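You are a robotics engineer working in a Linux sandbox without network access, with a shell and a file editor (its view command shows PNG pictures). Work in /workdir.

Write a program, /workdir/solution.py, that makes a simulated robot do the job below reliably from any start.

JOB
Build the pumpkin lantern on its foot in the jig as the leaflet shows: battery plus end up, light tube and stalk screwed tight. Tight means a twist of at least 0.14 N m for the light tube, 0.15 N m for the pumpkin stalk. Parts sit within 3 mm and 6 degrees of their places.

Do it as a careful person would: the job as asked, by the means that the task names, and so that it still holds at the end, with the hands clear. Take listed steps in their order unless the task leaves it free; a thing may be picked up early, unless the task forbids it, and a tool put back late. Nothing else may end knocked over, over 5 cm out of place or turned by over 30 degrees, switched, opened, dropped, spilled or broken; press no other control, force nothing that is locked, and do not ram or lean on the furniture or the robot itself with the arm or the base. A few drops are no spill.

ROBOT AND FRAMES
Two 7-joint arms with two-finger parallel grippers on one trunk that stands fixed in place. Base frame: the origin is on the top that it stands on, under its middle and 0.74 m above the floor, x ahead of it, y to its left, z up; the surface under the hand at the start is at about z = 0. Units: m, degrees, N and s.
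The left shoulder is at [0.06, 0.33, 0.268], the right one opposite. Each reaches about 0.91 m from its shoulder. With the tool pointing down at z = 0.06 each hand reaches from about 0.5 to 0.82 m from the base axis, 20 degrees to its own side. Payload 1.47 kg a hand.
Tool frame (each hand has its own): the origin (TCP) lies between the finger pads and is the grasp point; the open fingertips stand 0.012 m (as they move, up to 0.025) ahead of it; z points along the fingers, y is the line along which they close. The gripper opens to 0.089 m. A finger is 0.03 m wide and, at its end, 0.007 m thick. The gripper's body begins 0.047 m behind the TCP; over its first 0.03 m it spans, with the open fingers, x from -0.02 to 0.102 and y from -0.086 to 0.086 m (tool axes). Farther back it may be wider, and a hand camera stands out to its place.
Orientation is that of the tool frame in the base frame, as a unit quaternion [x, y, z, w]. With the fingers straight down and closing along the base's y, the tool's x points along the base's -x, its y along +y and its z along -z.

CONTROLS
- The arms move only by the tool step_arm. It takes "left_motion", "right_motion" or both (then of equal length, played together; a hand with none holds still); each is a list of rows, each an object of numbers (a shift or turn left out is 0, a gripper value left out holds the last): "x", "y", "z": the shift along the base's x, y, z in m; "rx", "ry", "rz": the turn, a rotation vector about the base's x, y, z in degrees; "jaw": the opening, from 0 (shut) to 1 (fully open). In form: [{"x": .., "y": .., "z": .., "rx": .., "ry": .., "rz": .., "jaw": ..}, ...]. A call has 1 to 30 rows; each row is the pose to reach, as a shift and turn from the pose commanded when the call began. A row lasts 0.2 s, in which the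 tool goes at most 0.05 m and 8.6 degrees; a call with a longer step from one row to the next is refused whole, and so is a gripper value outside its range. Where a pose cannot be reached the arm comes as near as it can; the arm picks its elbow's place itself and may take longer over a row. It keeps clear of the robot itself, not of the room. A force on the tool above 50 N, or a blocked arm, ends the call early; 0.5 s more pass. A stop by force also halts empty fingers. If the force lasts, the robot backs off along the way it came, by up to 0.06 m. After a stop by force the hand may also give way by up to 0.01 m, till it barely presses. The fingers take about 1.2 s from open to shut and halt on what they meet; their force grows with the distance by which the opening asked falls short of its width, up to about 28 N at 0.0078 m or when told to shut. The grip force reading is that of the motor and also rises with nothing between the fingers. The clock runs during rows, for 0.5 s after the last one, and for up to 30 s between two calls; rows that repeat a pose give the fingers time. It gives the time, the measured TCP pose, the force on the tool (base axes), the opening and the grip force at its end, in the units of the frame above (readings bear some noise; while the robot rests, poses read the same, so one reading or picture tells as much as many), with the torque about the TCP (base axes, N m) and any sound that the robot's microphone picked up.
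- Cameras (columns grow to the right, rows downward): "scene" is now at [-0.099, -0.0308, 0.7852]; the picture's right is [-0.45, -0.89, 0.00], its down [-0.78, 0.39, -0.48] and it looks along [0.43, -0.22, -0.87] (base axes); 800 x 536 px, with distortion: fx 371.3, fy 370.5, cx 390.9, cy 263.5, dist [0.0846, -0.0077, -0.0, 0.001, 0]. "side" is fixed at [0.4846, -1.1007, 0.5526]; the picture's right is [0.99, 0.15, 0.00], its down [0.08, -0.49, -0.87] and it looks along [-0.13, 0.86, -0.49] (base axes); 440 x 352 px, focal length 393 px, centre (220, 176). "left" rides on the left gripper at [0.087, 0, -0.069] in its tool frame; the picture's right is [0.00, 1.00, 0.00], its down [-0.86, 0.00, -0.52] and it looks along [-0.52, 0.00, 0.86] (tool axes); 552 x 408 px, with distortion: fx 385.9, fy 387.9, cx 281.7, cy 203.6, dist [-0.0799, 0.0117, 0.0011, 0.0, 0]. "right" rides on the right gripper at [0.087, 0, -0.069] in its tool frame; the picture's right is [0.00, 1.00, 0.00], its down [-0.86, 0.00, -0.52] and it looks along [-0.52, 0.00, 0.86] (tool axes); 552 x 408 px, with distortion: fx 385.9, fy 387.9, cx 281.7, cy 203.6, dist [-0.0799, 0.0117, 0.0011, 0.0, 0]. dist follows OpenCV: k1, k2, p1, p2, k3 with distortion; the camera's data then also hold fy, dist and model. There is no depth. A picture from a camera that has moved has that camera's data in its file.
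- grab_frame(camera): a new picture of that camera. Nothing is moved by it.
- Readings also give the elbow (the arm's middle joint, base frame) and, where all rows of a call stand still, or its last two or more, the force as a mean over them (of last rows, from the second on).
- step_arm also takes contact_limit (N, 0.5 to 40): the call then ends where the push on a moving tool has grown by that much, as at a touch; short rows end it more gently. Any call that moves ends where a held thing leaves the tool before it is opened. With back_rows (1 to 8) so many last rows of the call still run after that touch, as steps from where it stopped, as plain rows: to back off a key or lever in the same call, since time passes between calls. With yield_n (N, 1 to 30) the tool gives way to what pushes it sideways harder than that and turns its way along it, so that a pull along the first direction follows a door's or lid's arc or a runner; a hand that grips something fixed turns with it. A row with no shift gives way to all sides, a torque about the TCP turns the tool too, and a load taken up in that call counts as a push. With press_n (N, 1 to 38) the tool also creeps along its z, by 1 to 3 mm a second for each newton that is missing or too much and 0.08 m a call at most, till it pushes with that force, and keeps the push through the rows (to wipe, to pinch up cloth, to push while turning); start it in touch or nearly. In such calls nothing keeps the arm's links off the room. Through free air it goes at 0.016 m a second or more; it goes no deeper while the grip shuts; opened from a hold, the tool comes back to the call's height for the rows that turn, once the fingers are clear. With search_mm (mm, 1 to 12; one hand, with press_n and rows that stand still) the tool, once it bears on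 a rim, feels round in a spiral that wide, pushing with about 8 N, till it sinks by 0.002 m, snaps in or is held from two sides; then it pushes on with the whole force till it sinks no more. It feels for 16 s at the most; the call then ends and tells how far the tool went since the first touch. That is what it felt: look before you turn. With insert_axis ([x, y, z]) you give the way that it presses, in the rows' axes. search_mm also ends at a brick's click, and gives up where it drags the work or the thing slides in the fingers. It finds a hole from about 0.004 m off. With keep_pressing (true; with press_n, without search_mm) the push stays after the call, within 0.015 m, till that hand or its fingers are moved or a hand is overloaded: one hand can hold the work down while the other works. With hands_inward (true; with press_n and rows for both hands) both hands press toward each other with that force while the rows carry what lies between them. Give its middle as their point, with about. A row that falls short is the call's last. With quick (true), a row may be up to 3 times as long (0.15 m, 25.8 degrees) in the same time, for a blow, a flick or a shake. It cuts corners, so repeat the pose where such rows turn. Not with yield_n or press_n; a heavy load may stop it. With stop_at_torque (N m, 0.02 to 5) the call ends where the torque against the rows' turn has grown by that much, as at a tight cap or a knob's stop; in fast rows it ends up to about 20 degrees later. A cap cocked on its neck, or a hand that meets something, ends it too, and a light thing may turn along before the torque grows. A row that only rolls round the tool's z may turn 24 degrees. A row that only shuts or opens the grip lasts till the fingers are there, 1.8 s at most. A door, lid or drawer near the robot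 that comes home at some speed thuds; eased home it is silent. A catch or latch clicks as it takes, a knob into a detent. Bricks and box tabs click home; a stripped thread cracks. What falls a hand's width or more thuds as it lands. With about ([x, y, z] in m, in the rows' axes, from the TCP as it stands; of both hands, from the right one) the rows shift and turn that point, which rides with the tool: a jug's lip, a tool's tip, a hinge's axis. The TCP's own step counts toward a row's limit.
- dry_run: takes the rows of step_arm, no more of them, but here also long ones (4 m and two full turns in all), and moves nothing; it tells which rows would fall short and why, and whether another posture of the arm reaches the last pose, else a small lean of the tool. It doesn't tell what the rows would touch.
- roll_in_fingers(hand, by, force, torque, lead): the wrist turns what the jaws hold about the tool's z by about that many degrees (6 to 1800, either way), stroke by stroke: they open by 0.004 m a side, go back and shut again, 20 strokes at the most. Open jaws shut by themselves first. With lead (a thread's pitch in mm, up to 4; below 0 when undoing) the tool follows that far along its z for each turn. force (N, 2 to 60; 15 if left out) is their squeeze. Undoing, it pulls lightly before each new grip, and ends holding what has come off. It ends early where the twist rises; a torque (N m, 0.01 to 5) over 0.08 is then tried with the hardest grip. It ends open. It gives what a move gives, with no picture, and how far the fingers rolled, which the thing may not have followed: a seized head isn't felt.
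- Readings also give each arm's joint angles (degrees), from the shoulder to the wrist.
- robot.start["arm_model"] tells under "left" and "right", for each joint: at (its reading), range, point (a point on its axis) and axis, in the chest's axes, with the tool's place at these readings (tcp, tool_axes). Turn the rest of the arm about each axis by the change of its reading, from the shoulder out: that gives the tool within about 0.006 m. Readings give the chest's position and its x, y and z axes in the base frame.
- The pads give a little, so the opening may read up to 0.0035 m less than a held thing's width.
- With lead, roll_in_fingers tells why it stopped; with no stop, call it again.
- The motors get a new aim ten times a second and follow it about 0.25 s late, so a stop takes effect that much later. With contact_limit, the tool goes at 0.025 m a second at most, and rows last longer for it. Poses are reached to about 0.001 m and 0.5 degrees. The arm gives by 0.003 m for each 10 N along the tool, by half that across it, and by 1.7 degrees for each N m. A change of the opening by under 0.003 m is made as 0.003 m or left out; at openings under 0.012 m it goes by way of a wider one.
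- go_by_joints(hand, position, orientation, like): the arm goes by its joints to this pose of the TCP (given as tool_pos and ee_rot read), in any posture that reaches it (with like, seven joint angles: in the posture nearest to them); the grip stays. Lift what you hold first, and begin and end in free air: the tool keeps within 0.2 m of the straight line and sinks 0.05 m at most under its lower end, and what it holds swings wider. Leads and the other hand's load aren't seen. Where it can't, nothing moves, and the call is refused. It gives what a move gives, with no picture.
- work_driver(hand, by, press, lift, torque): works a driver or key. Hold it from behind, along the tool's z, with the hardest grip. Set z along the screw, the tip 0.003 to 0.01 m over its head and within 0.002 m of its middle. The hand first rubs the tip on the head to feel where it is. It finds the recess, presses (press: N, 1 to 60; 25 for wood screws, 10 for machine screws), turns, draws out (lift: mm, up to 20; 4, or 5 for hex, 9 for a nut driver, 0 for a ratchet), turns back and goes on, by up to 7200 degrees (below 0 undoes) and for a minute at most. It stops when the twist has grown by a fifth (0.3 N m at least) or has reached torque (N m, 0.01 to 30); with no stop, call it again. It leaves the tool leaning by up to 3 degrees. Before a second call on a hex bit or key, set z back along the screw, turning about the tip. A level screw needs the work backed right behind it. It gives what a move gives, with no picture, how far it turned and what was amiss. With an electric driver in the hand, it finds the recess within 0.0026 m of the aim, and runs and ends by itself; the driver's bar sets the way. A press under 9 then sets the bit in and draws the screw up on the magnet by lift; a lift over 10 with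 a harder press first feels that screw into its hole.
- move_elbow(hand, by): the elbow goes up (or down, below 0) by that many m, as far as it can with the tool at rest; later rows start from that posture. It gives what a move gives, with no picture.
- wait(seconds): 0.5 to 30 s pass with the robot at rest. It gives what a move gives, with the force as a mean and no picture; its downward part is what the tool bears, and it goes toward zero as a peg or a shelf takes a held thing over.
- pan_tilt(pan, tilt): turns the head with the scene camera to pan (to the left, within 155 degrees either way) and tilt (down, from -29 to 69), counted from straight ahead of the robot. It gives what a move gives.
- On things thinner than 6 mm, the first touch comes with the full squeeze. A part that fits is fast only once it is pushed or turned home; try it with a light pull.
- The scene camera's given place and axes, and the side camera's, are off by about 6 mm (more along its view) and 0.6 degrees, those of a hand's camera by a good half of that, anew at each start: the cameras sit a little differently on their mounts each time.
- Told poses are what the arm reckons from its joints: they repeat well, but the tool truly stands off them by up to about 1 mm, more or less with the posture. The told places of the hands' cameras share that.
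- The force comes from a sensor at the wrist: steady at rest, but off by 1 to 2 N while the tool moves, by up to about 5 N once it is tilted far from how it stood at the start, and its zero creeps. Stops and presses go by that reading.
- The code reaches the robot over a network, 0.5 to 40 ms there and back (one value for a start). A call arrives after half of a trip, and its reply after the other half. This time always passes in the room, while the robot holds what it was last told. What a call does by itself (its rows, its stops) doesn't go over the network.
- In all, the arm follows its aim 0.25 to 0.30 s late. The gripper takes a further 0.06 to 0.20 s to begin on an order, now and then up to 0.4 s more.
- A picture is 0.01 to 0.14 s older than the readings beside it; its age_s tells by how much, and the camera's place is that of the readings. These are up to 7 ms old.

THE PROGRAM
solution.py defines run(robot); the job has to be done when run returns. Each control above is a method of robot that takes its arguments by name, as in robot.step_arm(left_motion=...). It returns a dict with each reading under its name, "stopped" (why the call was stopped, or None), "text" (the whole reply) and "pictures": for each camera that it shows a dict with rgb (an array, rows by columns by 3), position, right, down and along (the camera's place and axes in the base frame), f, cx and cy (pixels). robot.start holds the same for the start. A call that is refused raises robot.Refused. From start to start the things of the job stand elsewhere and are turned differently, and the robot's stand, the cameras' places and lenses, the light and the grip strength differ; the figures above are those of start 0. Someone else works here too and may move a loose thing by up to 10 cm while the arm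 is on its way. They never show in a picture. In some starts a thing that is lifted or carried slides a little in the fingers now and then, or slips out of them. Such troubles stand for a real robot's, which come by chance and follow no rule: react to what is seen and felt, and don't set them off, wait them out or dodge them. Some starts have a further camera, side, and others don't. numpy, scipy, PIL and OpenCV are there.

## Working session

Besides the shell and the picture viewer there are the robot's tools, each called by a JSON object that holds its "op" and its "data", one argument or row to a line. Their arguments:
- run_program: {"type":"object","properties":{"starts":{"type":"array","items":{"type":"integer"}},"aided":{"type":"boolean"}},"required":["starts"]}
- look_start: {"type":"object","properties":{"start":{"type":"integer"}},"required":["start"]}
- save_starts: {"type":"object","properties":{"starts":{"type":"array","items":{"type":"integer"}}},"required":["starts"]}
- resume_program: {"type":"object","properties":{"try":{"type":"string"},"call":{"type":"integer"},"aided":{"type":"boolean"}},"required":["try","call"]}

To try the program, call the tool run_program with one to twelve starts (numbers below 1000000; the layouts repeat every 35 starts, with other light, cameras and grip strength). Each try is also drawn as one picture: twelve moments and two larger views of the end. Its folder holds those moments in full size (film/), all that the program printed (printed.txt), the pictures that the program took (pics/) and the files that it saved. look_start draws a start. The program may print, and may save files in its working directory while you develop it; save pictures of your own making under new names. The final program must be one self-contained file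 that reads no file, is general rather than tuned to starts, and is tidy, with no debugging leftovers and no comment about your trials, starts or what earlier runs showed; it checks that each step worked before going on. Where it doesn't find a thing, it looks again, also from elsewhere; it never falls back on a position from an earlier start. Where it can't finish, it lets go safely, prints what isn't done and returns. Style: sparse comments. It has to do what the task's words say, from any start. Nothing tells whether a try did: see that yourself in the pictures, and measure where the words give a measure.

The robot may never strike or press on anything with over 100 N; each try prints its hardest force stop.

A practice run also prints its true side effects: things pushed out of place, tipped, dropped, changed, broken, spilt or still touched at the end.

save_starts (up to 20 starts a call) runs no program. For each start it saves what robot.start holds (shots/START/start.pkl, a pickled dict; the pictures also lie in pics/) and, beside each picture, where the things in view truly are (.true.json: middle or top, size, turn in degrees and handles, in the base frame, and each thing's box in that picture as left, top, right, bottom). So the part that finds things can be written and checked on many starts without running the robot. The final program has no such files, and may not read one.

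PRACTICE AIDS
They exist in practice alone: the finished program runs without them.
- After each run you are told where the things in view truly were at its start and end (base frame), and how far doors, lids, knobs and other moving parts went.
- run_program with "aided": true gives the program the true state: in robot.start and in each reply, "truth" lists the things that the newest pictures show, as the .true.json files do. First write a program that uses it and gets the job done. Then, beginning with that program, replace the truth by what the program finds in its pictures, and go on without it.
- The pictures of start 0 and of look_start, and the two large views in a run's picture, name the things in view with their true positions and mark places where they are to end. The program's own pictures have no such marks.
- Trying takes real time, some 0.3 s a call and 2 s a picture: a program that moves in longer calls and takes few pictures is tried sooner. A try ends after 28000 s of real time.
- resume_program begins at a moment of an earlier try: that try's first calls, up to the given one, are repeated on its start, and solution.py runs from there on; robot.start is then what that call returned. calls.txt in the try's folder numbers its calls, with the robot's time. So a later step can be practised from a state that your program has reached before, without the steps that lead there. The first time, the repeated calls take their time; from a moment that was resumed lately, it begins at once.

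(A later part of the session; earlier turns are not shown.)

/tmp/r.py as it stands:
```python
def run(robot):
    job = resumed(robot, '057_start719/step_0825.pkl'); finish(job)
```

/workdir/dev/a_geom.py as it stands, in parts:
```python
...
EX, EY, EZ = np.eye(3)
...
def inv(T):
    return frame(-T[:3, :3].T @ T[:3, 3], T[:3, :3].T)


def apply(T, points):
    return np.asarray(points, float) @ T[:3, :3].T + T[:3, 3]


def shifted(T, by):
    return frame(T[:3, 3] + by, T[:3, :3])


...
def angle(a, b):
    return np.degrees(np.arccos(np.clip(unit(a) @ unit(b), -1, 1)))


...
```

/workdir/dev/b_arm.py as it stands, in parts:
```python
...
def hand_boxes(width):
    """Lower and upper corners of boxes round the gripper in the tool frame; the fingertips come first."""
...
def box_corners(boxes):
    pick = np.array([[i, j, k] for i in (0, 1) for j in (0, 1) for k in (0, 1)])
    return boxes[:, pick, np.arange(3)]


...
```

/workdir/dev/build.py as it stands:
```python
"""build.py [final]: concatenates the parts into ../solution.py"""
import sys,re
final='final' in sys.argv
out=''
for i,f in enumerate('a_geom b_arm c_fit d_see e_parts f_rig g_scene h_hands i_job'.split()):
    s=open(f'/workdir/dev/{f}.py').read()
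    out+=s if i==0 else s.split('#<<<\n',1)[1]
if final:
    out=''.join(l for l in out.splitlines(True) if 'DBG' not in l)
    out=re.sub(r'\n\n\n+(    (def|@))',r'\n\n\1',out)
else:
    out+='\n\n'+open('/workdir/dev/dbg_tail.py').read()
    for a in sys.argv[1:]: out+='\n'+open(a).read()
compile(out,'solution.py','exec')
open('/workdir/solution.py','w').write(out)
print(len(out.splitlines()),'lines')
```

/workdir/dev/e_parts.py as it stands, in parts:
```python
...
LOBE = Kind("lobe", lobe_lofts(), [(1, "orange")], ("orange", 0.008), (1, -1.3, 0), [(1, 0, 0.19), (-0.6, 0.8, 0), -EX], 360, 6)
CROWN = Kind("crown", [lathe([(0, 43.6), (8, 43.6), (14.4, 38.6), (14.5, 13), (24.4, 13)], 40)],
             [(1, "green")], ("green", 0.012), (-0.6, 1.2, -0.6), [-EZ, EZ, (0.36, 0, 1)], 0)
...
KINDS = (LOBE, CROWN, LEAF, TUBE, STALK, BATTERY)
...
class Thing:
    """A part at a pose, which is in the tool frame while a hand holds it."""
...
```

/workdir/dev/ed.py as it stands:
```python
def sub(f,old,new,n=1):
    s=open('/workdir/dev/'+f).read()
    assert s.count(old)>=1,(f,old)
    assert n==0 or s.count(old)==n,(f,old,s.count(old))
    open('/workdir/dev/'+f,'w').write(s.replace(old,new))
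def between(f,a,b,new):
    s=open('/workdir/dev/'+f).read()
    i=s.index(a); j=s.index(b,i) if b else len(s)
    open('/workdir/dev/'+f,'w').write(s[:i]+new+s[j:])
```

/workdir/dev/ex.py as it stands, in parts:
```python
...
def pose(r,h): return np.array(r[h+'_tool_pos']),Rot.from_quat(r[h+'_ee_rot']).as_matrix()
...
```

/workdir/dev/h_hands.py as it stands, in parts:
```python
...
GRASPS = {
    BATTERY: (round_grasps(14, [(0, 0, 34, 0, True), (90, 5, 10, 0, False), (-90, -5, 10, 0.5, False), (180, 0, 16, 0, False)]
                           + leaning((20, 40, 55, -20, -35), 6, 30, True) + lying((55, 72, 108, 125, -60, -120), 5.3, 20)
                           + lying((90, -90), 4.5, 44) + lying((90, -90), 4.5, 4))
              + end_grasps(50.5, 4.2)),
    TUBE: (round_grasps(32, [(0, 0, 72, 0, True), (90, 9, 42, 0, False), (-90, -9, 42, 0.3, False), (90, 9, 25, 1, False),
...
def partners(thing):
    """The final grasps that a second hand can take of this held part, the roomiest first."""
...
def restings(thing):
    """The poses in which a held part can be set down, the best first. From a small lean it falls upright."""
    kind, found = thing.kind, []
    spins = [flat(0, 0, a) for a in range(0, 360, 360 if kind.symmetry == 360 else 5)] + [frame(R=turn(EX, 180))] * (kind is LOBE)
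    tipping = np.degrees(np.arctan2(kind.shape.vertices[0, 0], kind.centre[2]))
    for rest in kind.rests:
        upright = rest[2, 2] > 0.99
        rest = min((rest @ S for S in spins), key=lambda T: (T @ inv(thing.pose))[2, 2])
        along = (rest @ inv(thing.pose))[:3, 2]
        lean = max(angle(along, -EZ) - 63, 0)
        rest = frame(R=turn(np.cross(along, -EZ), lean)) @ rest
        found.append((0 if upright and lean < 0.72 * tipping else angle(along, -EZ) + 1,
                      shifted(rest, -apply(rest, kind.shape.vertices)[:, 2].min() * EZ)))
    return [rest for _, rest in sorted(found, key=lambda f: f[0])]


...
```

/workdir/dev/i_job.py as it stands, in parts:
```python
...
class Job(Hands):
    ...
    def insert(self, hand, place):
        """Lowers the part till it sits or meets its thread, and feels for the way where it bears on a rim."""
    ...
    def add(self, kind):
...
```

```bash
cd /workdir/dev; python3 - <<'E'
from ed import *
sub('h_hands.py','''        upright = rest[2, 2] > 0.99
''','''        upright, inverted = rest[2, 2] > 0.99, rest[2, 2] < -0.99
''')
sub('h_hands.py','''else angle(along, -EZ) + 1,''','''else angle(along, -EZ) + 1 + 30 * inverted,''')
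E
python3 build.py /tmp/r.py
```

```text
2545 lines
```

{"op": "resume_program", "data": {
  "try": "057_start719",
  "call": 485,
  "aided": true
}}

```text
start 719: the program ran to its end; ended at 2180 s after 801 calls; force stops 0; side effects: none; picture: runs/060_start719/film.png
truly, at the start (base frame, m): battery middle [0.099, 0.128, 0.025], turned 164.0 degrees; pumpkin lobe middle [0.185, -0.031, 0.019], turned 6.0 degrees; pumpkin lobe middle [0.252, -0.297, 0.019], turned 67.0 degrees; pumpkin lobe middle [0.312, -0.089, 0.019], turned -64.0 degrees; pumpkin lobe middle [0.412, -0.511, 0.019], turned 26.0 degrees; pumpkin lobe middle [0.598, -0.354, 0.019], turned 28.0 degrees; pumpkin lobe middle [0.372, -0.058, 0.019], turned -144.0 degrees; pumpkin crown middle [0.175, 0.089, 0.012], turned 138.0 degrees; pumpkin leaf middle [0.506, -0.424, 0.004], turned 169.0 degrees; light tube middle [0.5, -0.213, 0.016], turned -53.0 degrees; pumpkin stalk middle [0.728, -0.367, 0.016], turned 178.0 degrees; lantern leaflet middle [0.558, 0.06, 0.133], turned -54.0 degrees; lantern foot middle [0.375, -0.191, 0.016], turned -45.0 degrees
truly, at the end (base frame, m): pumpkin lobe middle [0.329, -0.201, 0.06], turned -167.0 degrees; pumpkin lobe middle [0.361, -0.235, 0.06], turned -107.0 degrees; pumpkin lobe middle [0.388, -0.147, 0.06], turned 73.0 degrees; pumpkin lobe middle [0.343, -0.157, 0.06], turned 133.0 degrees; pumpkin lobe middle [0.42, -0.18, 0.06], turned 13.0 degrees; pumpkin lobe middle [0.406, -0.225, 0.06], turned -47.0 degrees; pumpkin crown middle [0.374, -0.19, 0.119], turned 101.0 degrees; pumpkin leaf middle [0.389, -0.205, 0.135], turned -46.0 degrees; light tube middle [0.375, -0.191, 0.085], turned 74.0 degrees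; pumpkin stalk middle [0.375, -0.191, 0.155], turned 128.0 degrees; lantern leaflet middle [0.558, 0.06, 0.133], turned -54.0 degrees
examine: the stalk is not seen in the right hand
add: the stalk could not be taken in a way that serves
add: the stalk could not be taken in a way that serves
add: the stalk could not be taken in a way that serves
examine: the stalk is not seen in the right hand
add: the stalk could not be taken in a way that serves
examine: the stalk is not seen in the right hand
add: the stalk could not be taken in a way that serves
add: the stalk slipped out of the right hand
The lantern is built.
```

```bash
cd /workdir; cut -c1-220 runs/060_start719/log.txt | grep -v "forces\|tighten"
```

```text
[0] === add ['stalk'] 0
[851] pick stalk right q0.73 d0.8 a0.0 tilt45 w0.023 False [-0.02 -0.26  0.02] [ 7.94 15.  ] | err [-1.83  1.21  0.  ] tilt 180/180
[857] grip right 0.0265 27.6
[873] held stalk right ['r'] q0.64 s0.95 [-1.6  -1.53  2.06] [ 0.1   0.06 -0.11] | err [-1.5   0.88 -0.43] tilt 180/180
[887] held stalk right ['r', 'l'] q0.52 s0.52 [-0.37 -0.65  1.11] [-0.11  0.37 -2.52] | err [ 0.2   1.61 -0.52] tilt 178/180
[906] pick stalk right q0.95 d0.0 a0.0 tilt45 w0.023 False [ 0.33 -0.55  0.02] [ 7.86 15.  ] | err [-1.31  0.66  0.07] tilt 180/180
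[912] grip right 0.0248 28.0
[917] held stalk right ['r'] q0.14 s0.92 [-0.36 -0.29  0.01] [-0.02 -1.6   0.28] | err [-1.05  0.41  0.27] tilt 178/180
[931] held stalk right ['r', 'l'] q0.36 s0.47 [ 0.26 -0.28 -1.09] [-1.22  0.23 -0.36] | err [0.82 0.66 0.3 ] tilt 179/180
[931] TROUBLE examine the stalk is not seen in the right hand | examine:1908
[950] pick stalk right q0.73 d0.1 a0.0 tilt45 w0.023 False [ 0.35 -0.57  0.02] [ 7.94 15.  ] | err [-1.2   0.81  0.02] tilt 180/180
[962] grip right 0.0265 27.9
[967] held stalk right ['r'] q0.76 s0.96 [-0.24 -1.78  0.47] [ 0.22  0.06 -0.14] | err [-1.09  1.43 -0.14] tilt 180/180
[983] pick stalk right q0.78 d0.8 a0.0 tilt45 w0.023 False [ 0.33 -0.55  0.02] [ 7.93 15.  ] | err [0.01 0.9  0.06] tilt 180/180
[988] grip right 0.026 28.6
[993] held stalk right ['r'] q0.60 s0.95 [-0.43 -0.22  1.14] [-2.38  0.84 -2.14] | err [ 0.52  1.84 -0.27] tilt 179/179
[1000] held stalk right ['r', 'l'] q0.71 s0.92 [0.07 0.09 0.16] [ 0.11 -0.89 -0.16] | err [ 0.22  1.03 -0.09] tilt 179/179
[1018] pick stalk right q0.86 d0.2 a0.3 tilt45 w0.023 False [ 0.33 -0.55  0.02] [ 7.95 15.  ] | err [-1.41  2.23  0.01] tilt 180/180
[1023] grip right 0.0269 28.1
[1028] held stalk right ['r'] q0.68 s0.98 [-0.4  -1.98  0.9 ] [ 0.12  0.53 -0.73] | err [-1.98  1.77 -0.04] tilt 179/180
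[1036] TROUBLE add the stalk could not be taken in a way that serves | fetch:2130 < add:2432
[1036] === add ['stalk'] 1
[1045] pick stalk right q0.87 d0.4 a0.0 tilt45 w0.023 False [ 0.33 -0.55  0.02] [ 8.02 15.  ] | err [0.46 1.72 0.05] tilt 180/180
[1051] grip right 0.0248 28.3
[1056] held stalk right ['r'] q0.83 s0.91 [ 0.1  -0.16  0.47] [ 0.08 -0.02  0.03] | err [-0.15  2.43 -0.32] tilt 180/180
[1074] pick stalk right q0.81 d0.7 a0.1 tilt45 w0.023 False [ 0.37 -0.55  0.02] [ 7.94 15.  ] | err [-0.15  1.63  0.  ] tilt 180/180
[1079] grip right 0.026 27.9
[1084] held stalk right ['r'] q0.78 s0.94 [-0.01 -0.81  0.81] [-0.08 -0.02 -0.22] | err [-1.4   1.61 -0.65] tilt 180/180
[1102] pick stalk right q0.87 d0.2 a0.0 tilt45 w0.023 False [ 0.36 -0.53  0.02] [ 7.95 15.  ] | err [-0.52  1.2   0.02] tilt 180/180
[1108] grip right 0.0248 27.6
[1112] held stalk right ['r'] q0.76 s0.93 [0.29 0.04 0.42] [0.78 0.83 0.07] | err [-0.66  1.13 -0.5 ] tilt 179/180
[1129] pick stalk right q0.76 d1.1 a0.0 tilt45 w0.023 False [ 0.36 -0.53  0.02] [ 7.97 15.  ] | err [-0.59  0.17  0.05] tilt 180/180
[1135] grip right 0.0248 27.8
[1140] held stalk right ['r'] q0.85 s0.93 [-0.15 -0.16  0.7 ] [0.19 0.19 0.06] | err [-0.59  1.44 -0.51] tilt 180/179
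[1158] pick stalk right q0.82 d0.8 a0.0 tilt45 w0.023 False [ 0.37 -0.59  0.02] [ 7.92 15.  ] | err [-1.16  1.25  0.03] tilt 180/180
[1163] grip right 0.0265 28.1
[1168] held stalk right ['r'] q0.63 s1.00 [-0.33 -0.16  0.95] [-0.09  0.75 -0.32] | err [-1.14  2.17 -0.5 ] tilt 179/180
[1177] held stalk right ['r', 'l'] q0.79 s0.94 [ 0.35 -0.25 -0.41] [-0.31 -1.76 -1.3 ] | err [-0.84  1.11 -0.  ] tilt 178/180
[1185] TROUBLE add the stalk could not be taken in a way that serves | fetch:2130 < add:2432
[1185] === add ['stalk'] 1
[1194] pick stalk right q0.60 d2.1 a0.1 tilt45 w0.023 False [ 0.36 -0.6   0.02] [ 6.39 15.  ] | err [-2.88  1.49 -1.54] tilt 180/180
[1200] grip right 0.0265 27.7
[1204] held stalk right ['r'] q0.52 s0.97 [-0.15 -1.56 -1.62] [-0.04 -0.05 -2.03] | err [-2.56  1.71 -0.59] tilt 178/179
[1211] held stalk right ['r', 'l'] q0.45 s0.38 [-0.11 -0.51 -2.03] [12.18 -1.6  10.87] | err [-1.97  0.87 -0.3 ] tilt 178/179
[1231] pick stalk right q0.73 d1.3 a2.0 tilt45 w0.023 False [ 0.35 -0.57  0.02] [ 5.83 15.  ] | err [-2.14  0.01 -1.27] tilt 178/180
[1239] grip right 0.0253 28.0
[1244] held stalk right ['r'] q0.20 s0.87 [ 0.97 -0.08 -0.48] [-0.62 -0.01  0.44] | err [-0.35 -0.33 -0.12] tilt 180/178
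[1251] held stalk right ['r', 'l'] q0.70 s0.87 [ 1.46 -0.19 -0.47] [ 0.16  1.12 -1.7 ] | err [-0.17  1.15  0.23] tilt 178/178
[1270] pick stalk right q0.63 d0.2 a0.0 tilt45 w0.023 False [ 0.39 -0.58  0.02] [ 7.85 15.  ] | err [-1.4   1.23  0.07] tilt 180/180
[1276] grip right 0.0269 27.9
[1281] held stalk right ['r'] q0.62 s0.92 [-0.29 -1.73  0.52] [ 0.1   0.45 -0.29] | err [-1.96  1.14 -0.42] tilt 179/180
[1291] held stalk right ['r', 'l'] q0.68 s0.48 [ 0.27 -1.76  0.2 ] [ 0.12 -0.17 -0.56] | err [-1.48  0.6  -0.39] tilt 180/180
[1310] pick stalk right q0.81 d0.4 a0.0 tilt45 w0.023 False [ 0.41 -0.56  0.02] [ 7.97 15.  ] | err [-1.88  0.57  0.05] tilt 180/180
[1316] grip right 0.0265 28.1
[1320] held stalk right ['r'] q0.54 s0.96 [ 0.13 -1.66  0.67] [-0.02  0.38 -0.71] | err [-2.46  1.12 -0.54] tilt 179/180
[1328] held stalk right ['r', 'l'] q0.45 s0.49 [ 1.26 -0.31 -0.78] [ 2.52 -1.29  1.42] | err [-1.05  0.1   0.21] tilt 178/180
[1348] pick stalk right q0.84 d1.3 a0.3 tilt45 w0.023 False [ 0.39 -0.58  0.02] [ 6.5 15. ] | err [-0.97  0.38 -1.25] tilt 180/180
[1354] grip right 0.0269 27.6
[1359] held stalk right ['r'] q0.52 s0.90 [-0.62 -1.02 -0.14] [-3.27  0.31 -4.12] | err [-0.2  -1.05 -1.2 ] tilt 175/180
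[1367] held stalk right ['r', 'l'] q0.66 s0.68 [ 0.84 -0.48 -0.82] [ 0.22 -0.77 -1.41] | err [-0.15 -0.92  0.23] tilt 179/180
[1376] TROUBLE add the stalk could not be taken in a way that serves | fetch:2130 < add:2432
[1376] === add ['stalk'] 1
[1386] pick stalk right q0.79 d0.0 a0.0 tilt45 w0.023 False [ 0.37 -0.59  0.02] [ 7.62 15.  ] | err [-2.1   1.9  -0.32] tilt 180/180
[1392] grip right 0.0265 28.4
[1397] held stalk right ['r'] q0.23 s0.90 [-0.92 -1.    1.24] [ 0.2   2.59 -2.13] | err [-1.87  1.44 -0.4 ] tilt 177/180
[1404] held stalk right ['r', 'l'] q0.33 s0.46 [ 0.09 -0.96 -0.32] [-1.62  1.16 -4.06] | err [-0.4   2.14  0.02] tilt 178/180
[1404] TROUBLE examine the stalk is not seen in the right hand | examine:1908
[1422] pick stalk right q0.78 d0.1 a0.1 tilt45 w0.023 False [ 0.37 -0.55  0.02] [ 7.94 15.  ] | err [-1.63  1.71  0.  ] tilt 180/180
[1428] grip right 0.0269 28.0
[1432] held stalk right ['r'] q0.60 s0.97 [-0.86 -1.25  0.35] [ 0.1   0.14 -0.51] | err [ 0.03  2.11 -0.19] tilt 180/180
[1440] held stalk right ['r', 'l'] q0.64 s0.46 [-0.49 -1.18  0.08] [ 2.45 -0.66  1.03] | err [0.51 1.81 0.38] tilt 179/180
[1457] pick stalk right q0.62 d0.1 a0.0 tilt45 w0.023 False [ 0.33 -0.55  0.02] [ 7.86 15.  ] | err [-0.91  1.21  0.06] tilt 180/180
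[1463] grip right 0.026 27.5
[1468] held stalk right ['r'] q0.75 s0.97 [ 0.11 -1.29  1.11] [ 0.07  0.97 -0.67] | err [-0.44  2.51 -0.58] tilt 179/179
[1486] pick stalk right q0.79 d0.5 a0.0 tilt45 w0.023 False [ 0.36 -0.53  0.02] [ 7.94 15.  ] | err [0.18 1.9  0.  ] tilt 180/180
[1492] grip right 0.0269 27.5
[1497] held stalk right ['r'] q0.78 s0.95 [-0.4  -0.86  1.01] [-0.1   0.34 -0.11] | err [-0.79  2.67 -0.31] tilt 180/180
[1514] pick stalk right q0.74 d0.7 a0.5 tilt44 w0.023 False [ 0.34 -0.51  0.02] [ 7.41 15.  ] | err [-0.39  0.22 -0.42] tilt 179/180
[1519] grip right 0.0265 27.3
[1524] held stalk right ['r'] q0.51 s0.97 [-0.25  0.3   0.18] [1.8  0.34 1.65] | err [-0.79  0.98 -0.01] tilt 180/179
[1532] held stalk right ['r', 'l'] q0.74 s0.96 [ 0.2   0.13 -0.6 ] [-0.09 -0.97  0.53] | err [-0.68  0.17  0.16] tilt 179/179
[1541] TROUBLE add the stalk could not be taken in a way that serves | fetch:2130 < add:2432
[1541] === add ['stalk'] 1
[1551] pick stalk right q0.76 d0.3 a0.0 tilt45 w0.023 False [ 0.38 -0.51  0.02] [ 7.96 15.  ] | err [-0.25  0.4   0.04] tilt 180/180
[1557] grip right 0.0248 27.8
[1562] held stalk right ['r'] q0.78 s0.95 [ 0.55 -0.74  0.1 ] [ 0.04 -0.43 -0.02] | err [-0.08  0.75 -0.4 ] tilt 180/179
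[1580] pick stalk right q0.73 d0.9 a0.0 tilt45 w0.023 False [ 0.4  -0.54  0.02] [ 7.95 15.  ] | err [-0.94  0.83  0.09] tilt 180/180
[1585] grip right 0.0269 27.2
[1589] held stalk right ['r'] q0.57 s0.96 [ 0.21 -0.31  0.79] [-1.97  1.48 -0.87] | err [-0.8   1.33 -0.71] tilt 178/180
[1597] held stalk right ['r', 'l'] q0.72 s0.94 [ 0.67 -0.24 -0.39] [-2.03 -1.31 -1.59] | err [-0.8   0.25 -0.11] tilt 179/180
[1616] pick stalk right q0.68 d0.2 a0.0 tilt45 w0.023 False [ 0.4  -0.54  0.02] [ 7.94 15.  ] | err [-0.13  0.27  0.02] tilt 180/180
[1622] grip right 0.0255 27.6
[1626] held stalk right ['r'] q0.46 s0.90 [-0.61  0.16  0.51] [ 0.03 -0.39 -0.93] | err [ 0.34 -0.04 -0.58] tilt 179/180
[1641] held stalk right ['r', 'l'] q0.50 s0.47 [ 0.18  0.07 -0.05] [-0.07 -0.09 -0.67] | err [0.23 0.04 0.17] tilt 179/180
[1660] pick stalk right q0.81 d0.4 a0.0 tilt45 w0.023 False [ 0.44 -0.54  0.02] [ 7.99 15.  ] | err [-0.31  0.84  0.04] tilt 180/180
[1665] grip right 0.0265 27.6
[1669] held stalk right ['r'] q0.54 s0.99 [-0.03 -0.09  0.88] [-2.11  1.09 -2.4 ] | err [-0.87  0.92 -0.73] tilt 179/180
[1680] held stalk right ['r', 'l'] q0.72 s0.93 [ 0.22  0.22 -0.23] [-0.01 -1.09  0.51] | err [-1.1   0.97 -0.39] tilt 179/180
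[1698] pick stalk right q0.87 d0.5 a0.2 tilt45 w0.023 False [ 0.41 -0.56  0.02] [ 7.94 15.  ] | err [-0.58  2.1   0.  ] tilt 180/180
[1703] grip right 0.0253 27.7
[1708] held stalk right ['r'] q0.23 s0.94 [-0.41 -0.65  0.5 ] [ 1.07  2.63 -1.62] | err [-0.29  1.16 -0.87] tilt 177/179
[1719] held stalk right ['r', 'l'] q0.30 s0.45 [-0.3  -0.04 -0.33] [-3.65  0.47 -1.96] | err [ 0.01 -0.08 -0.46] tilt 179/179
[1719] TROUBLE examine the stalk is not seen in the right hand | examine:1908
[1728] TROUBLE add the stalk could not be taken in a way that serves | fetch:2130 < add:2432
[1728] === add ['stalk'] 1
[1740] pick stalk right q0.84 d0.3 a0.2 tilt45 w0.023 False [ 0.41 -0.56  0.02] [ 7.94 15.  ] | err [-1.77  1.17  0.  ] tilt 180/180
[1744] grip right 0.0265 27.9
[1749] held stalk right ['r'] q0.65 s0.90 [-1.02 -1.05  0.6 ] [-4.18  0.24 -2.55] | err [-0.57  0.75 -1.01] tilt 175/180
[1760] held stalk right ['r', 'l'] q0.63 s0.80 [ 0.63 -0.19 -0.32] [-0.05 -0.5  -0.63] | err [-0.35  1.    0.27] tilt 179/180
[1780] pick stalk right q0.62 d0.6 a0.3 tilt45 w0.023 False [ 0.37 -0.55  0.02] [ 8.42 15.  ] | err [-1.24  0.19  0.48] tilt 180/180
[1791] grip right 0.0269 28.0
[1796] held stalk right ['r'] q0.57 s0.90 [-0.54 -1.29  0.74] [-3.76  0.05 -3.79] | err [-0.67  0.81 -1.13] tilt 175/180
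[1805] held stalk right ['r', 'l'] q0.75 s0.79 [-1.57 -1.33  0.74] [-1.97 -5.25 -3.06] | err [-1.67 -0.64 -1.65] tilt 174/180
[1826] pick stalk right q0.82 d0.2 a0.2 tilt45 w0.023 False [ 0.41 -0.56  0.02] [ 7.93 15.  ] | err [-1.65  1.92  0.01] tilt 180/180
[1832] grip right 0.026 28.0
[1836] held stalk right ['r'] q0.77 s0.93 [-0.39 -1.96  0.83] [0.13 0.59 0.1 ] | err [-1.36  1.51 -0.6 ] tilt 179/180
[1854] pick stalk right q0.65 d0.1 a0.0 tilt45 w0.023 False [ 0.47 -0.52  0.02] [ 8. 15.] | err [-0.61  1.99  0.08] tilt 180/180
[1860] grip right 0.0248 28.3
[1865] held stalk right ['r'] q0.31 s0.88 [-1.91 -1.4   2.88] [-0.71  0.08 -2.25] | err [-4.21  1.68 -0.69] tilt 179/180
[1873] held stalk right ['r', 'l'] q0.41 s0.45 [ 0.25 -0.99 -0.24] [ 0.13  0.26 -1.56] | err [-0.45  1.37  0.08] tilt 179/180
[1892] pick stalk right q0.70 d1.5 a0.2 tilt45 w0.023 False [ 0.46 -0.53  0.02] [ 6.93 15.  ] | err [-1.97  0.35 -1.  ] tilt 180/180
[1900] grip right 0.0248 28.1
[1905] held stalk right ['r'] q0.72 s0.87 [-0.66 -1.83 -0.31] [ 0.    0.69 -0.96] | err [-1.91  0.64 -0.62] tilt 179/180
[1910] TROUBLE add the stalk slipped out of the right hand | call:1102 < line:1244 < put_down:2021 < fetch:2128 < add:2432
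[1913] === add ['stalk'] 0
[1917] look_for stalk [ 0.46 -0.52  0.01] 1 [(array([ 0.48, -0.5 ,  0.01]), np.float64(0.91))]
[1930] pick stalk right q0.75 d0.7 a0.6 tilt4 w0.023 False [ 0.48 -0.5   0.01] [ 3.45 15.  ] | err [ 0.25 -0.12  0.83] tilt 94/92
[1935] grip right 0.0248 27.8
[1942] held stalk right ['r'] q0.79 s0.94 [-0.93 -0.39  0.77] [2.65 2.8  0.13] | err [ 0.9  -0.11 -0.75] tilt 25/26
[1959] pick stalk right q0.76 d1.2 a0.0 tilt0 w0.023 True [ 0.49 -0.5   0.01] [13.77 15.  ] | err [ 0.13 -1.05  0.  ] tilt 0/0
[1964] grip right 0.0232 27.9
[1971] leaf q0.80 s1.00 yaw 26.1 [-0.87  0.23 -1.84] {'crown': 106.0, ' leaf': -21.0, ' tube': 76.0, 'stalk': 105.0, ' foot': -44.0} -47.0
[1977] held stalk right ['r'] q0.92 s0.91 [-0.52  0.22  0.52] [-0.28 -1.73  0.44] | err [ 0.69 -0.12 -0.4 ] tilt 2/0
[1981] down right [0.96 0.47 6.61] F [-0.3 -0.6  0.2] M [ 0.02 -0.02  0.  ] 0.0232 True []
[1982] rest right [0.52 0.54 6.51] F [ 0.3 -0.5 -0.5] M [ 0.06 -0.07  0.  ] 0.0232 False []
[2042] roll right [ -0.28   0.09 183.43] F [-0.2 -0.1 -0.3] M [ 0.02 -0.04  0.01] 0.0347 False ['fingers rolled: 910.0', 'strokes: 6']
[2103] roll right [  0.14  -0.04 181.73] F [-0.5  0.2 -0.6] M [-0.03 -0.08  0.  ] 0.0347 False ['fingers rolled: 940.0', 'strokes: 6']
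[2138] stopped roll_in_fingers the twist at the wrist rose to the torque asked for
[2138] roll right [  0.9    0.76 180.63] F [-0.2  0.1 -0.5] M [-0.01 -0.03  0.01] 0.0347 True ['fingers rolled: 317.0', 'strokes: 4']
[2155] proud -0.5284683407283663 True
[2157] === add [] 0
[2160] leaf q0.92 s0.51 yaw 15.6 [-0.23  1.29 -1.09] {'crown': 103.0, ' leaf': -32.0, ' tube': 74.0, 'stalk': 142.0, ' foot': -47.0} -46.7
[2167] grip right 0.032 27.9
[2169] turned right [ 30.12   0.57 151.23] F [0.5 1.  0.2] M [-0.07 -0.07  0.07] 0.032 False []
[2174] leaf q0.93 s0.51 yaw 0.8 [-0.02  1.52 -1.4 ] {'crown': 101.0, ' leaf': -46.0, ' tube': 74.0, 'stalk': 128.0, ' foot': -47.0} -46.7
[2178] yaws [(' leaf', -46.0), (' tube', 74.0), (' foot', -47.0)] -46.7
[2178] review [('leaf', 0.9), ('lobe', 1.0), ('battery', 1.0), ('lobe', 1.0), ('lobe', 0.95), ('lobe', 0.86), ('lobe', 0.91), ('crown', 0.97), ('lobe', 0.99)]
[2180] TROUBLE run None | 
```

```bash
cd /workdir/dev; cat b_arm.py | sed -n '/^def finger_reach/,/^class Arm/p;/^class Space/,/def route/p'; sed -n '55,100p' e_parts.py; sed -n '/^class Kind/,/^def \|^[A-Z]* = /p' e_parts.py | head -50
```

```text
def finger_reach(width):
    """How far the fingertips stand ahead of the TCP at this opening."""
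    return np.sqrt(0.055 ** 2 - (width / 2 - 0.009) ** 2) - 0.030


def hand_boxes(width):
    """Lower and upper corners of boxes round the gripper in the tool frame; the fingertips come first."""
    tip, half = finger_reach(width), width / 2
    side = [([-0.015, half, tip - 0.03], [0.015, half + 0.0075, tip]),
            ([-0.017, half - 0.002, tip - 0.068], [0.017, half + 0.021, tip - 0.03]),
            ([-0.012, 0.02, -0.095], [0.012, 0.054 + 0.74 * half, tip - 0.062])]
    boxes = []
    for lo, hi in side:
        boxes += [(lo, hi), ([lo[0], -hi[1], lo[2]], [hi[0], -lo[1], hi[2]])]
    boxes += [([-0.027, -0.052, -0.10], [0.027, 0.052, -0.047]), ([-0.038, -0.052, -0.19], [0.038, 0.052, -0.10]),
              ([-0.058, -0.018, -0.123], [-0.03, 0.018, -0.083]), ([0.068, -0.016, -0.102], [0.104, 0.016, -0.066]),
              ([0.03, -0.01, -0.13], [0.075, 0.01, -0.09])]
    return np.array(boxes)


class Arm:
class Space:
    """What one arm has to keep clear of. Slack is the room left beyond the margins, in m."""

    def __init__(self, arm, points, balls, walls, width, load=None, margin=0.02, floor=0.08):
        self.arm, self.points, self.balls, self.walls = arm, points, balls, walls
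        self.tree = cKDTree(points)
        self.boxes, self.load, self.margin, self.floor = hand_boxes(width), load, margin, floor
        self.corners = box_corners(self.boxes).reshape(-1, 3)
        if load is not None:
            self.corners = np.vstack([self.corners, load])

    def near_hand(self, tools, points, radii):
        """Distance from the gripper to the nearest of these spheres, up to about 0.03 m."""
        if len(tools) > 100:
            return np.concatenate([self.near_hand(half, points, radii) for half in np.array_split(tools, 2)])
        middle = tools[:, :3, 3] - 0.075 * tools[:, :3, 2]
        square = (points ** 2).sum(1) - 2 * middle @ points.T + (middle ** 2).sum(1)[:, None]
        i, j = np.nonzero(square < (0.16 + radii) ** 2)
        local = np.einsum("nk,nkj->nj", points[j] - tools[i, :3, 3], tools[i, :3, :3])
        near = np.all(abs(local - [0.023, 0, -0.082]) < [0.111, 0.117, 0.138] + radii[j, None], axis=1)
        out = np.full(len(tools), 0.03)
        np.minimum.at(out, i[near], box_distance(local[near], self.boxes) - radii[j[near]])
        return out

    def hand_slack(self, tools):
        tools = np.asarray(tools)
        corners = self.corners @ tools[:, :3, :3].transpose(0, 2, 1) + tools[:, None, :3, 3]
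        slack = [self.near_hand(tools, self.points, np.zeros(len(self.points))) - self.margin,
                 self.near_hand(tools, self.balls[:, :3], self.balls[:, 3]) - 0.015,
                 corners[..., 2].min(1) - self.floor]
        slack += [(corners @ normal).min(1) - offset for normal, offset in self.walls]
        if self.load is not None:
            load = corners[:, -len(self.load):]
            slack.append(self.tree.query(load, distance_upper_bound=0.05)[0].min(1) - self.margin)
            slack.append((np.linalg.norm(load[:, :, None] - self.balls[:, :3], axis=3) - self.balls[:, 3]).min((1, 2)) - 0.01)
        return np.min(slack, axis=0)

    def slack(self, q):
        arm = self.arm
        links = arm.links(np.atleast_2d(q))
        tools, centres = links[:, 7] @ arm.rest, arm.spheres(links)
        moving, radii = centres[:, arm.link >= 2], arm.radii[arm.link >= 2]
        slack = [self.hand_slack(tools), (moving[..., 2] - radii).min(1) - 0.04,
                 (self.tree.query(moving, distance_upper_bound=0.12)[0] - radii).min(1) - 0.018,
                 (np.linalg.norm(moving[:, :, None] - self.balls[:, :3], axis=3)
                  - radii[:, None] - self.balls[:, 3]).min((1, 2)) - 0.02]
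        slack += [(moving @ normal - radii).min(1) - offset for normal, offset in self.walls]
        low, high = arm.link <= 2, arm.link >= 5
        slack.append((np.linalg.norm(centres[:, high, None] - centres[:, None, low], axis=3)
                      - arm.radii[high, None] - arm.radii[low]).min((1, 2)) - 0.008)
        own = arm.link <= 4
        local = (centres[:, own] - tools[:, None, :3, 3]) @ tools[:, :3, :3]
        reach = box_distance(local.reshape(-1, 3), self.boxes).reshape(len(tools), -1)
        if self.load is not None:
            reach = np.minimum(reach, np.linalg.norm(local[:, :, None] - self.load, axis=3).min(2))
        slack.append((reach - arm.radii[own]).min(1) - 0.012)
        return np.min(slack, axis=0)

    def route(self, start, goal, rng, plain=True):
            z = next(top for top, name in self.paint if name)
            out = np.array([heading(a) for a in range(0, 360, 10)])
            out = out[out @ unit(apply(inv(T), pic.pose[:3, 3]) - z * EZ) > 0.25]
            ring = out * self.shape.vertices[0, 0] + z * EZ
            if len(ring):
                px, across = edge_normals(pic, T, ring, np.cross(EZ, out))
                across *= np.sign(((pic.project(apply(T, ring + 1e-3 * EZ)) - px) * across).sum(1))[:, None]
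                points, normal = np.vstack([points, ring[pic.inside(px, 4)]]), np.vstack([normal, across[pic.inside(px, 4)]])
        return points, normal

    def colours(self, points):
        """For each colour, which of these points have it."""
        band = np.searchsorted([top for top, _ in self.paint], points[:, 2])
        return [(name, band == k) for k, (_, name) in enumerate(self.paint) if name]


BATTERY = Kind("battery", [lathe([(0, 7), (33.5, 7), (48.8, 7), (48.9, 2.7), (50.5, 2.7)])],
               [(0.0005, None), (0.0335, "blue"), (0.0475, "gold"), (1, None)], ("blue", 0.002), (0.7, 0, -0.7), [-EZ, EX, EZ], 0, least=0.35)
TUBE = Kind("light tube", [lathe([(0, 16.5), (16, 16.5), (16.1, 16), (97.5, 16), (99.5, 14), (99.6, 3.9), (133, 3.9)])],
            [(0.016, "black"), (0.1, "cream"), (1, None)], ("cream", 0.008), (0, 0, 0), [EX, -EZ], 0)
LOBE = Kind("lobe", lobe_lofts(), [(1, "orange")], ("orange", 0.008), (1, -1.3, 0), [(1, 0, 0.19), (-0.6, 0.8, 0), -EX], 360, 6)
CROWN = Kind("crown", [lathe([(0, 43.6), (8, 43.6), (14.4, 38.6), (14.5, 13), (24.4, 13)], 40)],
             [(1, "green")], ("green", 0.012), (-0.6, 1.2, -0.6), [-EZ, EZ, (0.36, 0, 1)], 0)
LEAF = Kind("leaf", leaf_lofts(), [(1, "lime")], ("lime", 0.005), (0, 1, -1.3), [-EZ, (0.147, 0, 1)], 360)
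STALK = Kind("stalk", [lathe([(0, 13.5), (3, 13.5), (8, 12.2), (16, 11.25), (24, 11), (32, 11.4)], 28, 0.065)],
             [(1, "brown")], ("brown", 0.006), (1, 0, -1), [-EZ, (1, 0, 0.07), EZ], 360 / 7, least=0.6)
KINDS = (LOBE, CROWN, LEAF, TUBE, STALK, BATTERY)
SOCKET = Shape([lathe([(18, 10), (32, 10)])])


class Thing:
    """A part at a pose, which is in the tool frame while a hand holds it."""

    def __init__(self, kind, pose, quality=0.0):
        self.kind, self.pose, self.quality = kind, pose, quality
        self.shown, self.placed, self.grasp, self.misses, self.pushed, self.berth = 0.0, False, None, 0, [], 0.003

    def centre(self):
        return apply(self.pose, self.kind.centre)


def soft(pic, name):
    if ("soft", name) not in pic.cache:
        pic.cache["soft", name] = cv2.GaussianBlur(colour(pic, name), (0, 0), 1.0)
    return pic.cache["soft", name]

class Kind:
    """Shape and colours of a part. Paint lists (up to this z, colour); downs are its ways of resting."""

    def __init__(self, name, lofts, paint, mark, tint, downs, symmetry, count=1, least=0.45):
        self.name, self.shape, self.paint, self.symmetry, self.count = name, Shape(lofts), paint, symmetry, count
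        self.mark, self.tint, self.least = mark, np.array(tint, np.float32), least
        self.points, self.normals = self.shape.surface(0.004)
        self.hull = self.points[spread(self.points, 0.013)]
        self.centre = self.points.mean(0)
        self.radius = np.linalg.norm(self.points - self.centre, axis=1).max()
        self.probes = spread(self.points, self.radius / 7)
        self.rests = []
        for down in downs:
            R = axes(-np.array(down, float), EY).T
            self.rests.append(frame(-(R @ self.centre) * [1, 1, 0] - (self.shape.vertices @ R[2]).min() * EZ, R))

    def outline(self, pic, T):
        """The outer contour and the near side of the line between two colours."""
        points, normal = self.shape.outline(pic, T)
        if len(self.paint) > 1:
            z = next(top for top, name in self.paint if name)
            out = np.array([heading(a) for a in range(0, 360, 10)])
            out = out[out @ unit(apply(inv(T), pic.pose[:3, 3]) - z * EZ) > 0.25]
            ring = out * self.shape.vertices[0, 0] + z * EZ
            if len(ring):
                px, across = edge_normals(pic, T, ring, np.cross(EZ, out))
                across *= np.sign(((pic.project(apply(T, ring + 1e-3 * EZ)) - px) * across).sum(1))[:, None]
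                points, normal = np.vstack([points, ring[pic.inside(px, 4)]]), np.vstack([normal, across[pic.inside(px, 4)]])
        return points, normal

    def colours(self, points):
        """For each colour, which of these points have it."""
        band = np.searchsorted([top for top, _ in self.paint], points[:, 2])
        return [(name, band == k) for k, (_, name) in enumerate(self.paint) if name]


BATTERY = Kind("battery", [lathe([(0, 7), (33.5, 7), (48.8, 7), (48.9, 2.7), (50.5, 2.7)])],
```

```bash
cd /workdir/dev; python3 - <<'E'
from ed import *
sub('h_hands.py','''        upright, inverted = rest[2, 2] > 0.99, rest[2, 2] < -0.99
''','''        upright, inverted = rest[2, 2] > 0.99, rest[2, 2] < -0.99 and kind is not CROWN
''')
sub('h_hands.py','''        found.append((0 if upright and lean < 0.72 * tipping else angle(along, -EZ) + 1 + 30 * inverted,
                      shifted(rest, -apply(rest, kind.shape.vertices)[:, 2].min() * EZ)))
''','''        rest = shifted(rest, -apply(rest, kind.shape.vertices)[:, 2].min() * EZ)
        cost = 0 if upright and lean < 0.72 * tipping else angle(along, -EZ) + 1
        found.append((cost + 80 * inverted, rest))
        # Where the fingertips reach lower than the part, it is let go just over the top.
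        low = apply(rest @ inv(thing.pose), tips)[:, 2].min()
        if -0.007 < low < 0.0005:
            found.append((cost + 80 * inverted + 60, shifted(rest, (0.001 - low) * EZ)))
''')
sub('h_hands.py','''    for rest in kind.rests:
        upright''','''    tips = box_corners(hand_boxes(thing.grasp.width + 0.012)[:2]).reshape(-1, 3)
    for rest in kind.rests:
        upright''')
E
cat > /tmp/t5.py <<'E'
import sys; sys.path.insert(0,'/workdir/dev')
from h_hands import *
np.set_printoptions(precision=3,suppress=True,linewidth=170)
for kind in KINDS:
    seen=set()
    for g in GRASPS[kind]:
        key=(round(g.pose[2,2],2), round(g.pose[2,3],3), g.width, round(g.pose[2,0],2))
        if key in seen: continue
        seen.add(key)
        t=Thing(kind, inv(g.pose)); t.grasp=g
        out=[]
        for r in restings(t):
            T=r@inv(t.pose); low=apply(T, box_corners(hand_boxes(g.width+0.012)).reshape(-1,3))[:,2].min()
            if low>=0.0005: out.append(f"z{angle(r[:3,2],EZ):.0f}/t{angle(T[:3,2],-EZ):.0f}/h{apply(r,kind.shape.vertices)[:,2].min()*1000:.0f}")
        if kind is not LOBE: print(kind.name, f"tilt {angle(g.pose[:3,2],-EZ):.0f} camup {g.pose[2,0]:.1f} w{g.width}", g.final, 'partners',len(partners(t)) if not g.final else '-', out)
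        elif not out: print('lobe none', g.pose[:3,2])
E
python3 /tmp/t5.py
```

```text
crown tilt 0 camup 0.0 w0.026 True partners - ['z0/t0/h0', 'z63/t63/h0']
crown tilt 20 camup 0.3 w0.026 True partners - ['z0/t20/h0']
crown tilt 40 camup 0.6 w0.026 True partners - ['z0/t40/h0']
crown tilt 20 camup -0.3 w0.026 True partners - ['z0/t20/h0', 'z83/t63/h0', 'z83/t63/h0']
crown tilt 35 camup -0.6 w0.026 True partners - ['z0/t35/h0', 'z98/t63/h0', 'z98/t63/h0']
crown tilt 180 camup 0.0 w0.0075 False partners 2 ['z180/t0/h0', 'z160/t20/h1']
leaf tilt 0 camup 0.0 w0.022 True partners - ['z0/t0/h0']
leaf tilt 20 camup 0.3 w0.022 True partners - ['z0/t20/h0']
leaf tilt 40 camup 0.6 w0.022 True partners - ['z0/t40/h0']
leaf tilt 20 camup -0.3 w0.022 True partners - ['z0/t20/h0']
leaf tilt 35 camup -0.6 w0.022 True partners - ['z0/t35/h0']
leaf tilt 172 camup -0.1 w0.032 False partners 2 ['z172/t0/h0']
leaf tilt 172 camup 0.1 w0.032 False partners 2 ['z172/t0/h0', 'z109/t63/h0']
leaf tilt 152 camup -0.5 w0.032 False partners 2 ['z172/t20/h0']
leaf tilt 152 camup 0.5 w0.032 False partners 2 ['z172/t20/h0', 'z89/t63/h0']
leaf tilt 137 camup -0.7 w0.032 False partners 2 ['z172/t35/h0']
leaf tilt 137 camup 0.7 w0.032 False partners 2 ['z172/t35/h0', 'z74/t63/h1']
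leaf tilt 168 camup 0.2 w0.032 False partners 2 ['z172/t20/h0', 'z105/t63/h0']
leaf tilt 168 camup -0.2 w0.032 False partners 2 ['z172/t20/h0']
leaf tilt 153 camup 0.5 w0.032 False partners 2 ['z172/t35/h0', 'z90/t63/h0']
leaf tilt 153 camup -0.5 w0.032 False partners 2 ['z172/t35/h0']
light tube tilt 0 camup 0.0 w0.032 True partners - ['z0/t0/h0']
light tube tilt 90 camup 1.0 w0.032 False partners 2 ['z90/t0/h0', 'z27/t63/h0']
light tube tilt 90 camup -1.0 w0.032 False partners 2 ['z90/t0/h0']
light tube tilt 90 camup 1.0 w0.032 False partners 2 ['z90/t0/h0', 'z27/t63/h0']
light tube tilt 90 camup -1.0 w0.032 False partners 2 ['z90/t0/h0']
light tube tilt 120 camup 0.9 w0.032 False partners 2 ['z90/t30/h0', 'z57/t63/h0']
light tube tilt 120 camup -0.9 w0.032 False partners 2 ['z90/t30/h0']
light tube tilt 60 camup 0.9 w0.032 False partners 0 ['z0/t60/h0', 'z90/t30/h0']
light tube tilt 60 camup -0.9 w0.032 False partners 2 ['z90/t30/h0']
light tube tilt 90 camup 1.0 w0.032 False partners 0 ['z90/t0/h0', 'z27/t63/h0']
light tube tilt 90 camup -1.0 w0.032 False partners 0 ['z90/t0/h0', 'z27/t63/h0']
light tube tilt 35 camup 0.6 w0.032 False partners 0 ['z0/t35/h0']
light tube tilt 55 camup 0.8 w0.032 False partners 0 ['z0/t55/h0', 'z90/t35/h0']
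light tube tilt 35 camup -0.6 w0.032 False partners 0 ['z0/t35/h0', 'z90/t55/h0']
light tube tilt 90 camup 1.0 w0.032 False partners 2 ['z90/t0/h0', 'z27/t63/h0']
light tube tilt 90 camup -1.0 w0.032 False partners 2 ['z90/t0/h0']
light tube tilt 45 camup 0.7 w0.032 False partners 0 ['z0/t45/h0', 'z90/t45/h0']
light tube tilt 135 camup 0.7 w0.032 False partners 2 ['z90/t45/h0', 'z72/t63/h0']
light tube tilt 90 camup 1.0 w0.0078 False partners 0 ['z90/t0/h0', 'z27/t63/h0']
light tube tilt 90 camup -1.0 w0.0078 False partners 0 ['z90/t0/h0', 'z27/t63/h0']
stalk tilt 0 camup 0.0 w0.023 True partners - ['z0/t0/h0', 'z63/t63/h2']
stalk tilt 20 camup 0.3 w0.023 False partners 0 ['z0/t20/h0']
stalk tilt 20 camup -0.3 w0.023 False partners 0 ['z0/t20/h0', 'z83/t63/h2', 'z83/t63/h2']
stalk tilt 45 camup 0.7 w0.023 False partners 0 ['z0/t45/h0']
stalk tilt 40 camup -0.6 w0.023 False partners 0 ['z0/t40/h0', 'z94/t54/h0', 'z103/t63/h0']
stalk tilt 65 camup 0.9 w0.023 False partners 0 ['z2/t63/h0', 'z94/t29/h0']
stalk tilt 90 camup 1.0 w0.023 False partners 0 ['z27/t63/h0', 'z94/t4/h0']
stalk tilt 135 camup 0.7 w0.023 False partners 0 ['z94/t41/h2', 'z180/t45/h0', 'z72/t63/h1']
stalk tilt 135 camup -0.7 w0.023 False partners 0 ['z94/t41/h3', 'z180/t45/h0']
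stalk tilt 115 camup 0.9 w0.023 False partners 0 ['z94/t21/h0', 'z52/t63/h0']
stalk tilt 65 camup -0.9 w0.023 False partners 0 ['z94/t29/h0', 'z128/t63/h0']
stalk tilt 90 camup -1.0 w0.023 False partners 0 ['z94/t4/h0', 'z153/t63/h1']
stalk tilt 115 camup -0.9 w0.023 False partners 0 ['z94/t21/h0', 'z178/t63/h0']
stalk tilt 90 camup 0.0 w0.032 False partners 0 ['z94/t4/h0']
battery tilt 0 camup 0.0 w0.014 True partners - ['z0/t0/h0']
battery tilt 90 camup 1.0 w0.014 False partners 2 ['z90/t0/h0', 'z27/t63/h4']
battery tilt 90 camup -1.0 w0.014 False partners 2 ['z90/t0/h0', 'z153/t63/h0']
battery tilt 180 camup 0.0 w0.014 False partners 2 ['z180/t0/h0', 'z117/t63/h0']
battery tilt 20 camup 0.3 w0.014 True partners - ['z0/t20/h0']
battery tilt 40 camup 0.6 w0.014 True partners - ['z0/t40/h0']
battery tilt 55 camup 0.8 w0.014 True partners - ['z0/t55/h0', 'z90/t35/h5']
battery tilt 20 camup -0.3 w0.014 True partners - ['z0/t20/h0']
battery tilt 35 camup -0.6 w0.014 True partners - ['z0/t35/h0']
battery tilt 55 camup 0.8 w0.014 False partners 0 ['z0/t55/h0', 'z90/t35/h0']
battery tilt 72 camup 1.0 w0.014 False partners 0 ['z9/t63/h0', 'z90/t18/h0']
battery tilt 108 camup 1.0 w0.014 False partners 0 ['z90/t18/h0', 'z45/t63/h0']
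battery tilt 125 camup 0.8 w0.014 False partners 0 ['z90/t35/h0', 'z62/t63/h0']
battery tilt 60 camup -0.9 w0.014 False partners 0 ['z90/t30/h0', 'z123/t63/h0']
battery tilt 120 camup -0.9 w0.014 False partners 0 ['z90/t30/h0', 'z180/t60/h0']
battery tilt 90 camup 1.0 w0.014 False partners 0 ['z90/t0/h0', 'z27/t63/h0']
battery tilt 90 camup -1.0 w0.014 False partners 0 ['z90/t0/h0']
battery tilt 90 camup 1.0 w0.014 False partners 2 ['z90/t0/h0']
battery tilt 90 camup -1.0 w0.014 False partners 2 ['z90/t0/h0', 'z153/t63/h0']
battery tilt 90 camup 0.0 w0.0505 False partners 0 ['z90/t0/h0']
```

```bash
cd /workdir/dev; python3 build.py /tmp/r.py
```

```text
2551 lines
```

{"op": "resume_program", "data": {
  "try": "057_start719",
  "call": 485,
  "aided": true
}}

```text
start 719: the program ran to its end; ended at 1155 s after 124 calls; force stops 0; side effects: none; picture: runs/061_start719/film.png
truly, at the start (base frame, m): battery middle [0.099, 0.128, 0.025], turned 164.0 degrees; pumpkin lobe middle [0.185, -0.031, 0.019], turned 6.0 degrees; pumpkin lobe middle [0.252, -0.297, 0.019], turned 67.0 degrees; pumpkin lobe middle [0.312, -0.089, 0.019], turned -64.0 degrees; pumpkin lobe middle [0.412, -0.511, 0.019], turned 26.0 degrees; pumpkin lobe middle [0.598, -0.354, 0.019], turned 28.0 degrees; pumpkin lobe middle [0.372, -0.058, 0.019], turned -144.0 degrees; pumpkin crown middle [0.175, 0.089, 0.012], turned 138.0 degrees; pumpkin leaf middle [0.506, -0.424, 0.004], turned 169.0 degrees; light tube middle [0.5, -0.213, 0.016], turned -53.0 degrees; pumpkin stalk middle [0.728, -0.367, 0.016], turned 178.0 degrees; lantern leaflet middle [0.558, 0.06, 0.133], turned -54.0 degrees; lantern foot middle [0.375, -0.191, 0.016], turned -45.0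 degrees
truly, at the end (base frame, m): pumpkin lobe middle [0.329, -0.201, 0.06], turned -167.0 degrees; pumpkin lobe middle [0.361, -0.235, 0.06], turned -107.0 degrees; pumpkin lobe middle [0.388, -0.147, 0.06], turned 73.0 degrees; pumpkin lobe middle [0.343, -0.157, 0.06], turned 133.0 degrees; pumpkin lobe middle [0.42, -0.181, 0.06], turned 13.0 degrees; pumpkin lobe middle [0.406, -0.225, 0.06], turned -47.0 degrees; pumpkin crown middle [0.374, -0.191, 0.119], turned 100.0 degrees; pumpkin leaf middle [0.389, -0.205, 0.135], turned -47.0 degrees; light tube middle [0.375, -0.191, 0.085], turned 74.0 degrees; pumpkin stalk middle [0.375, -0.191, 0.155], turned -78.0 degrees; lantern leaflet middle [0.558, 0.06, 0.133], turned -54.0 degrees
The lantern is built.
```

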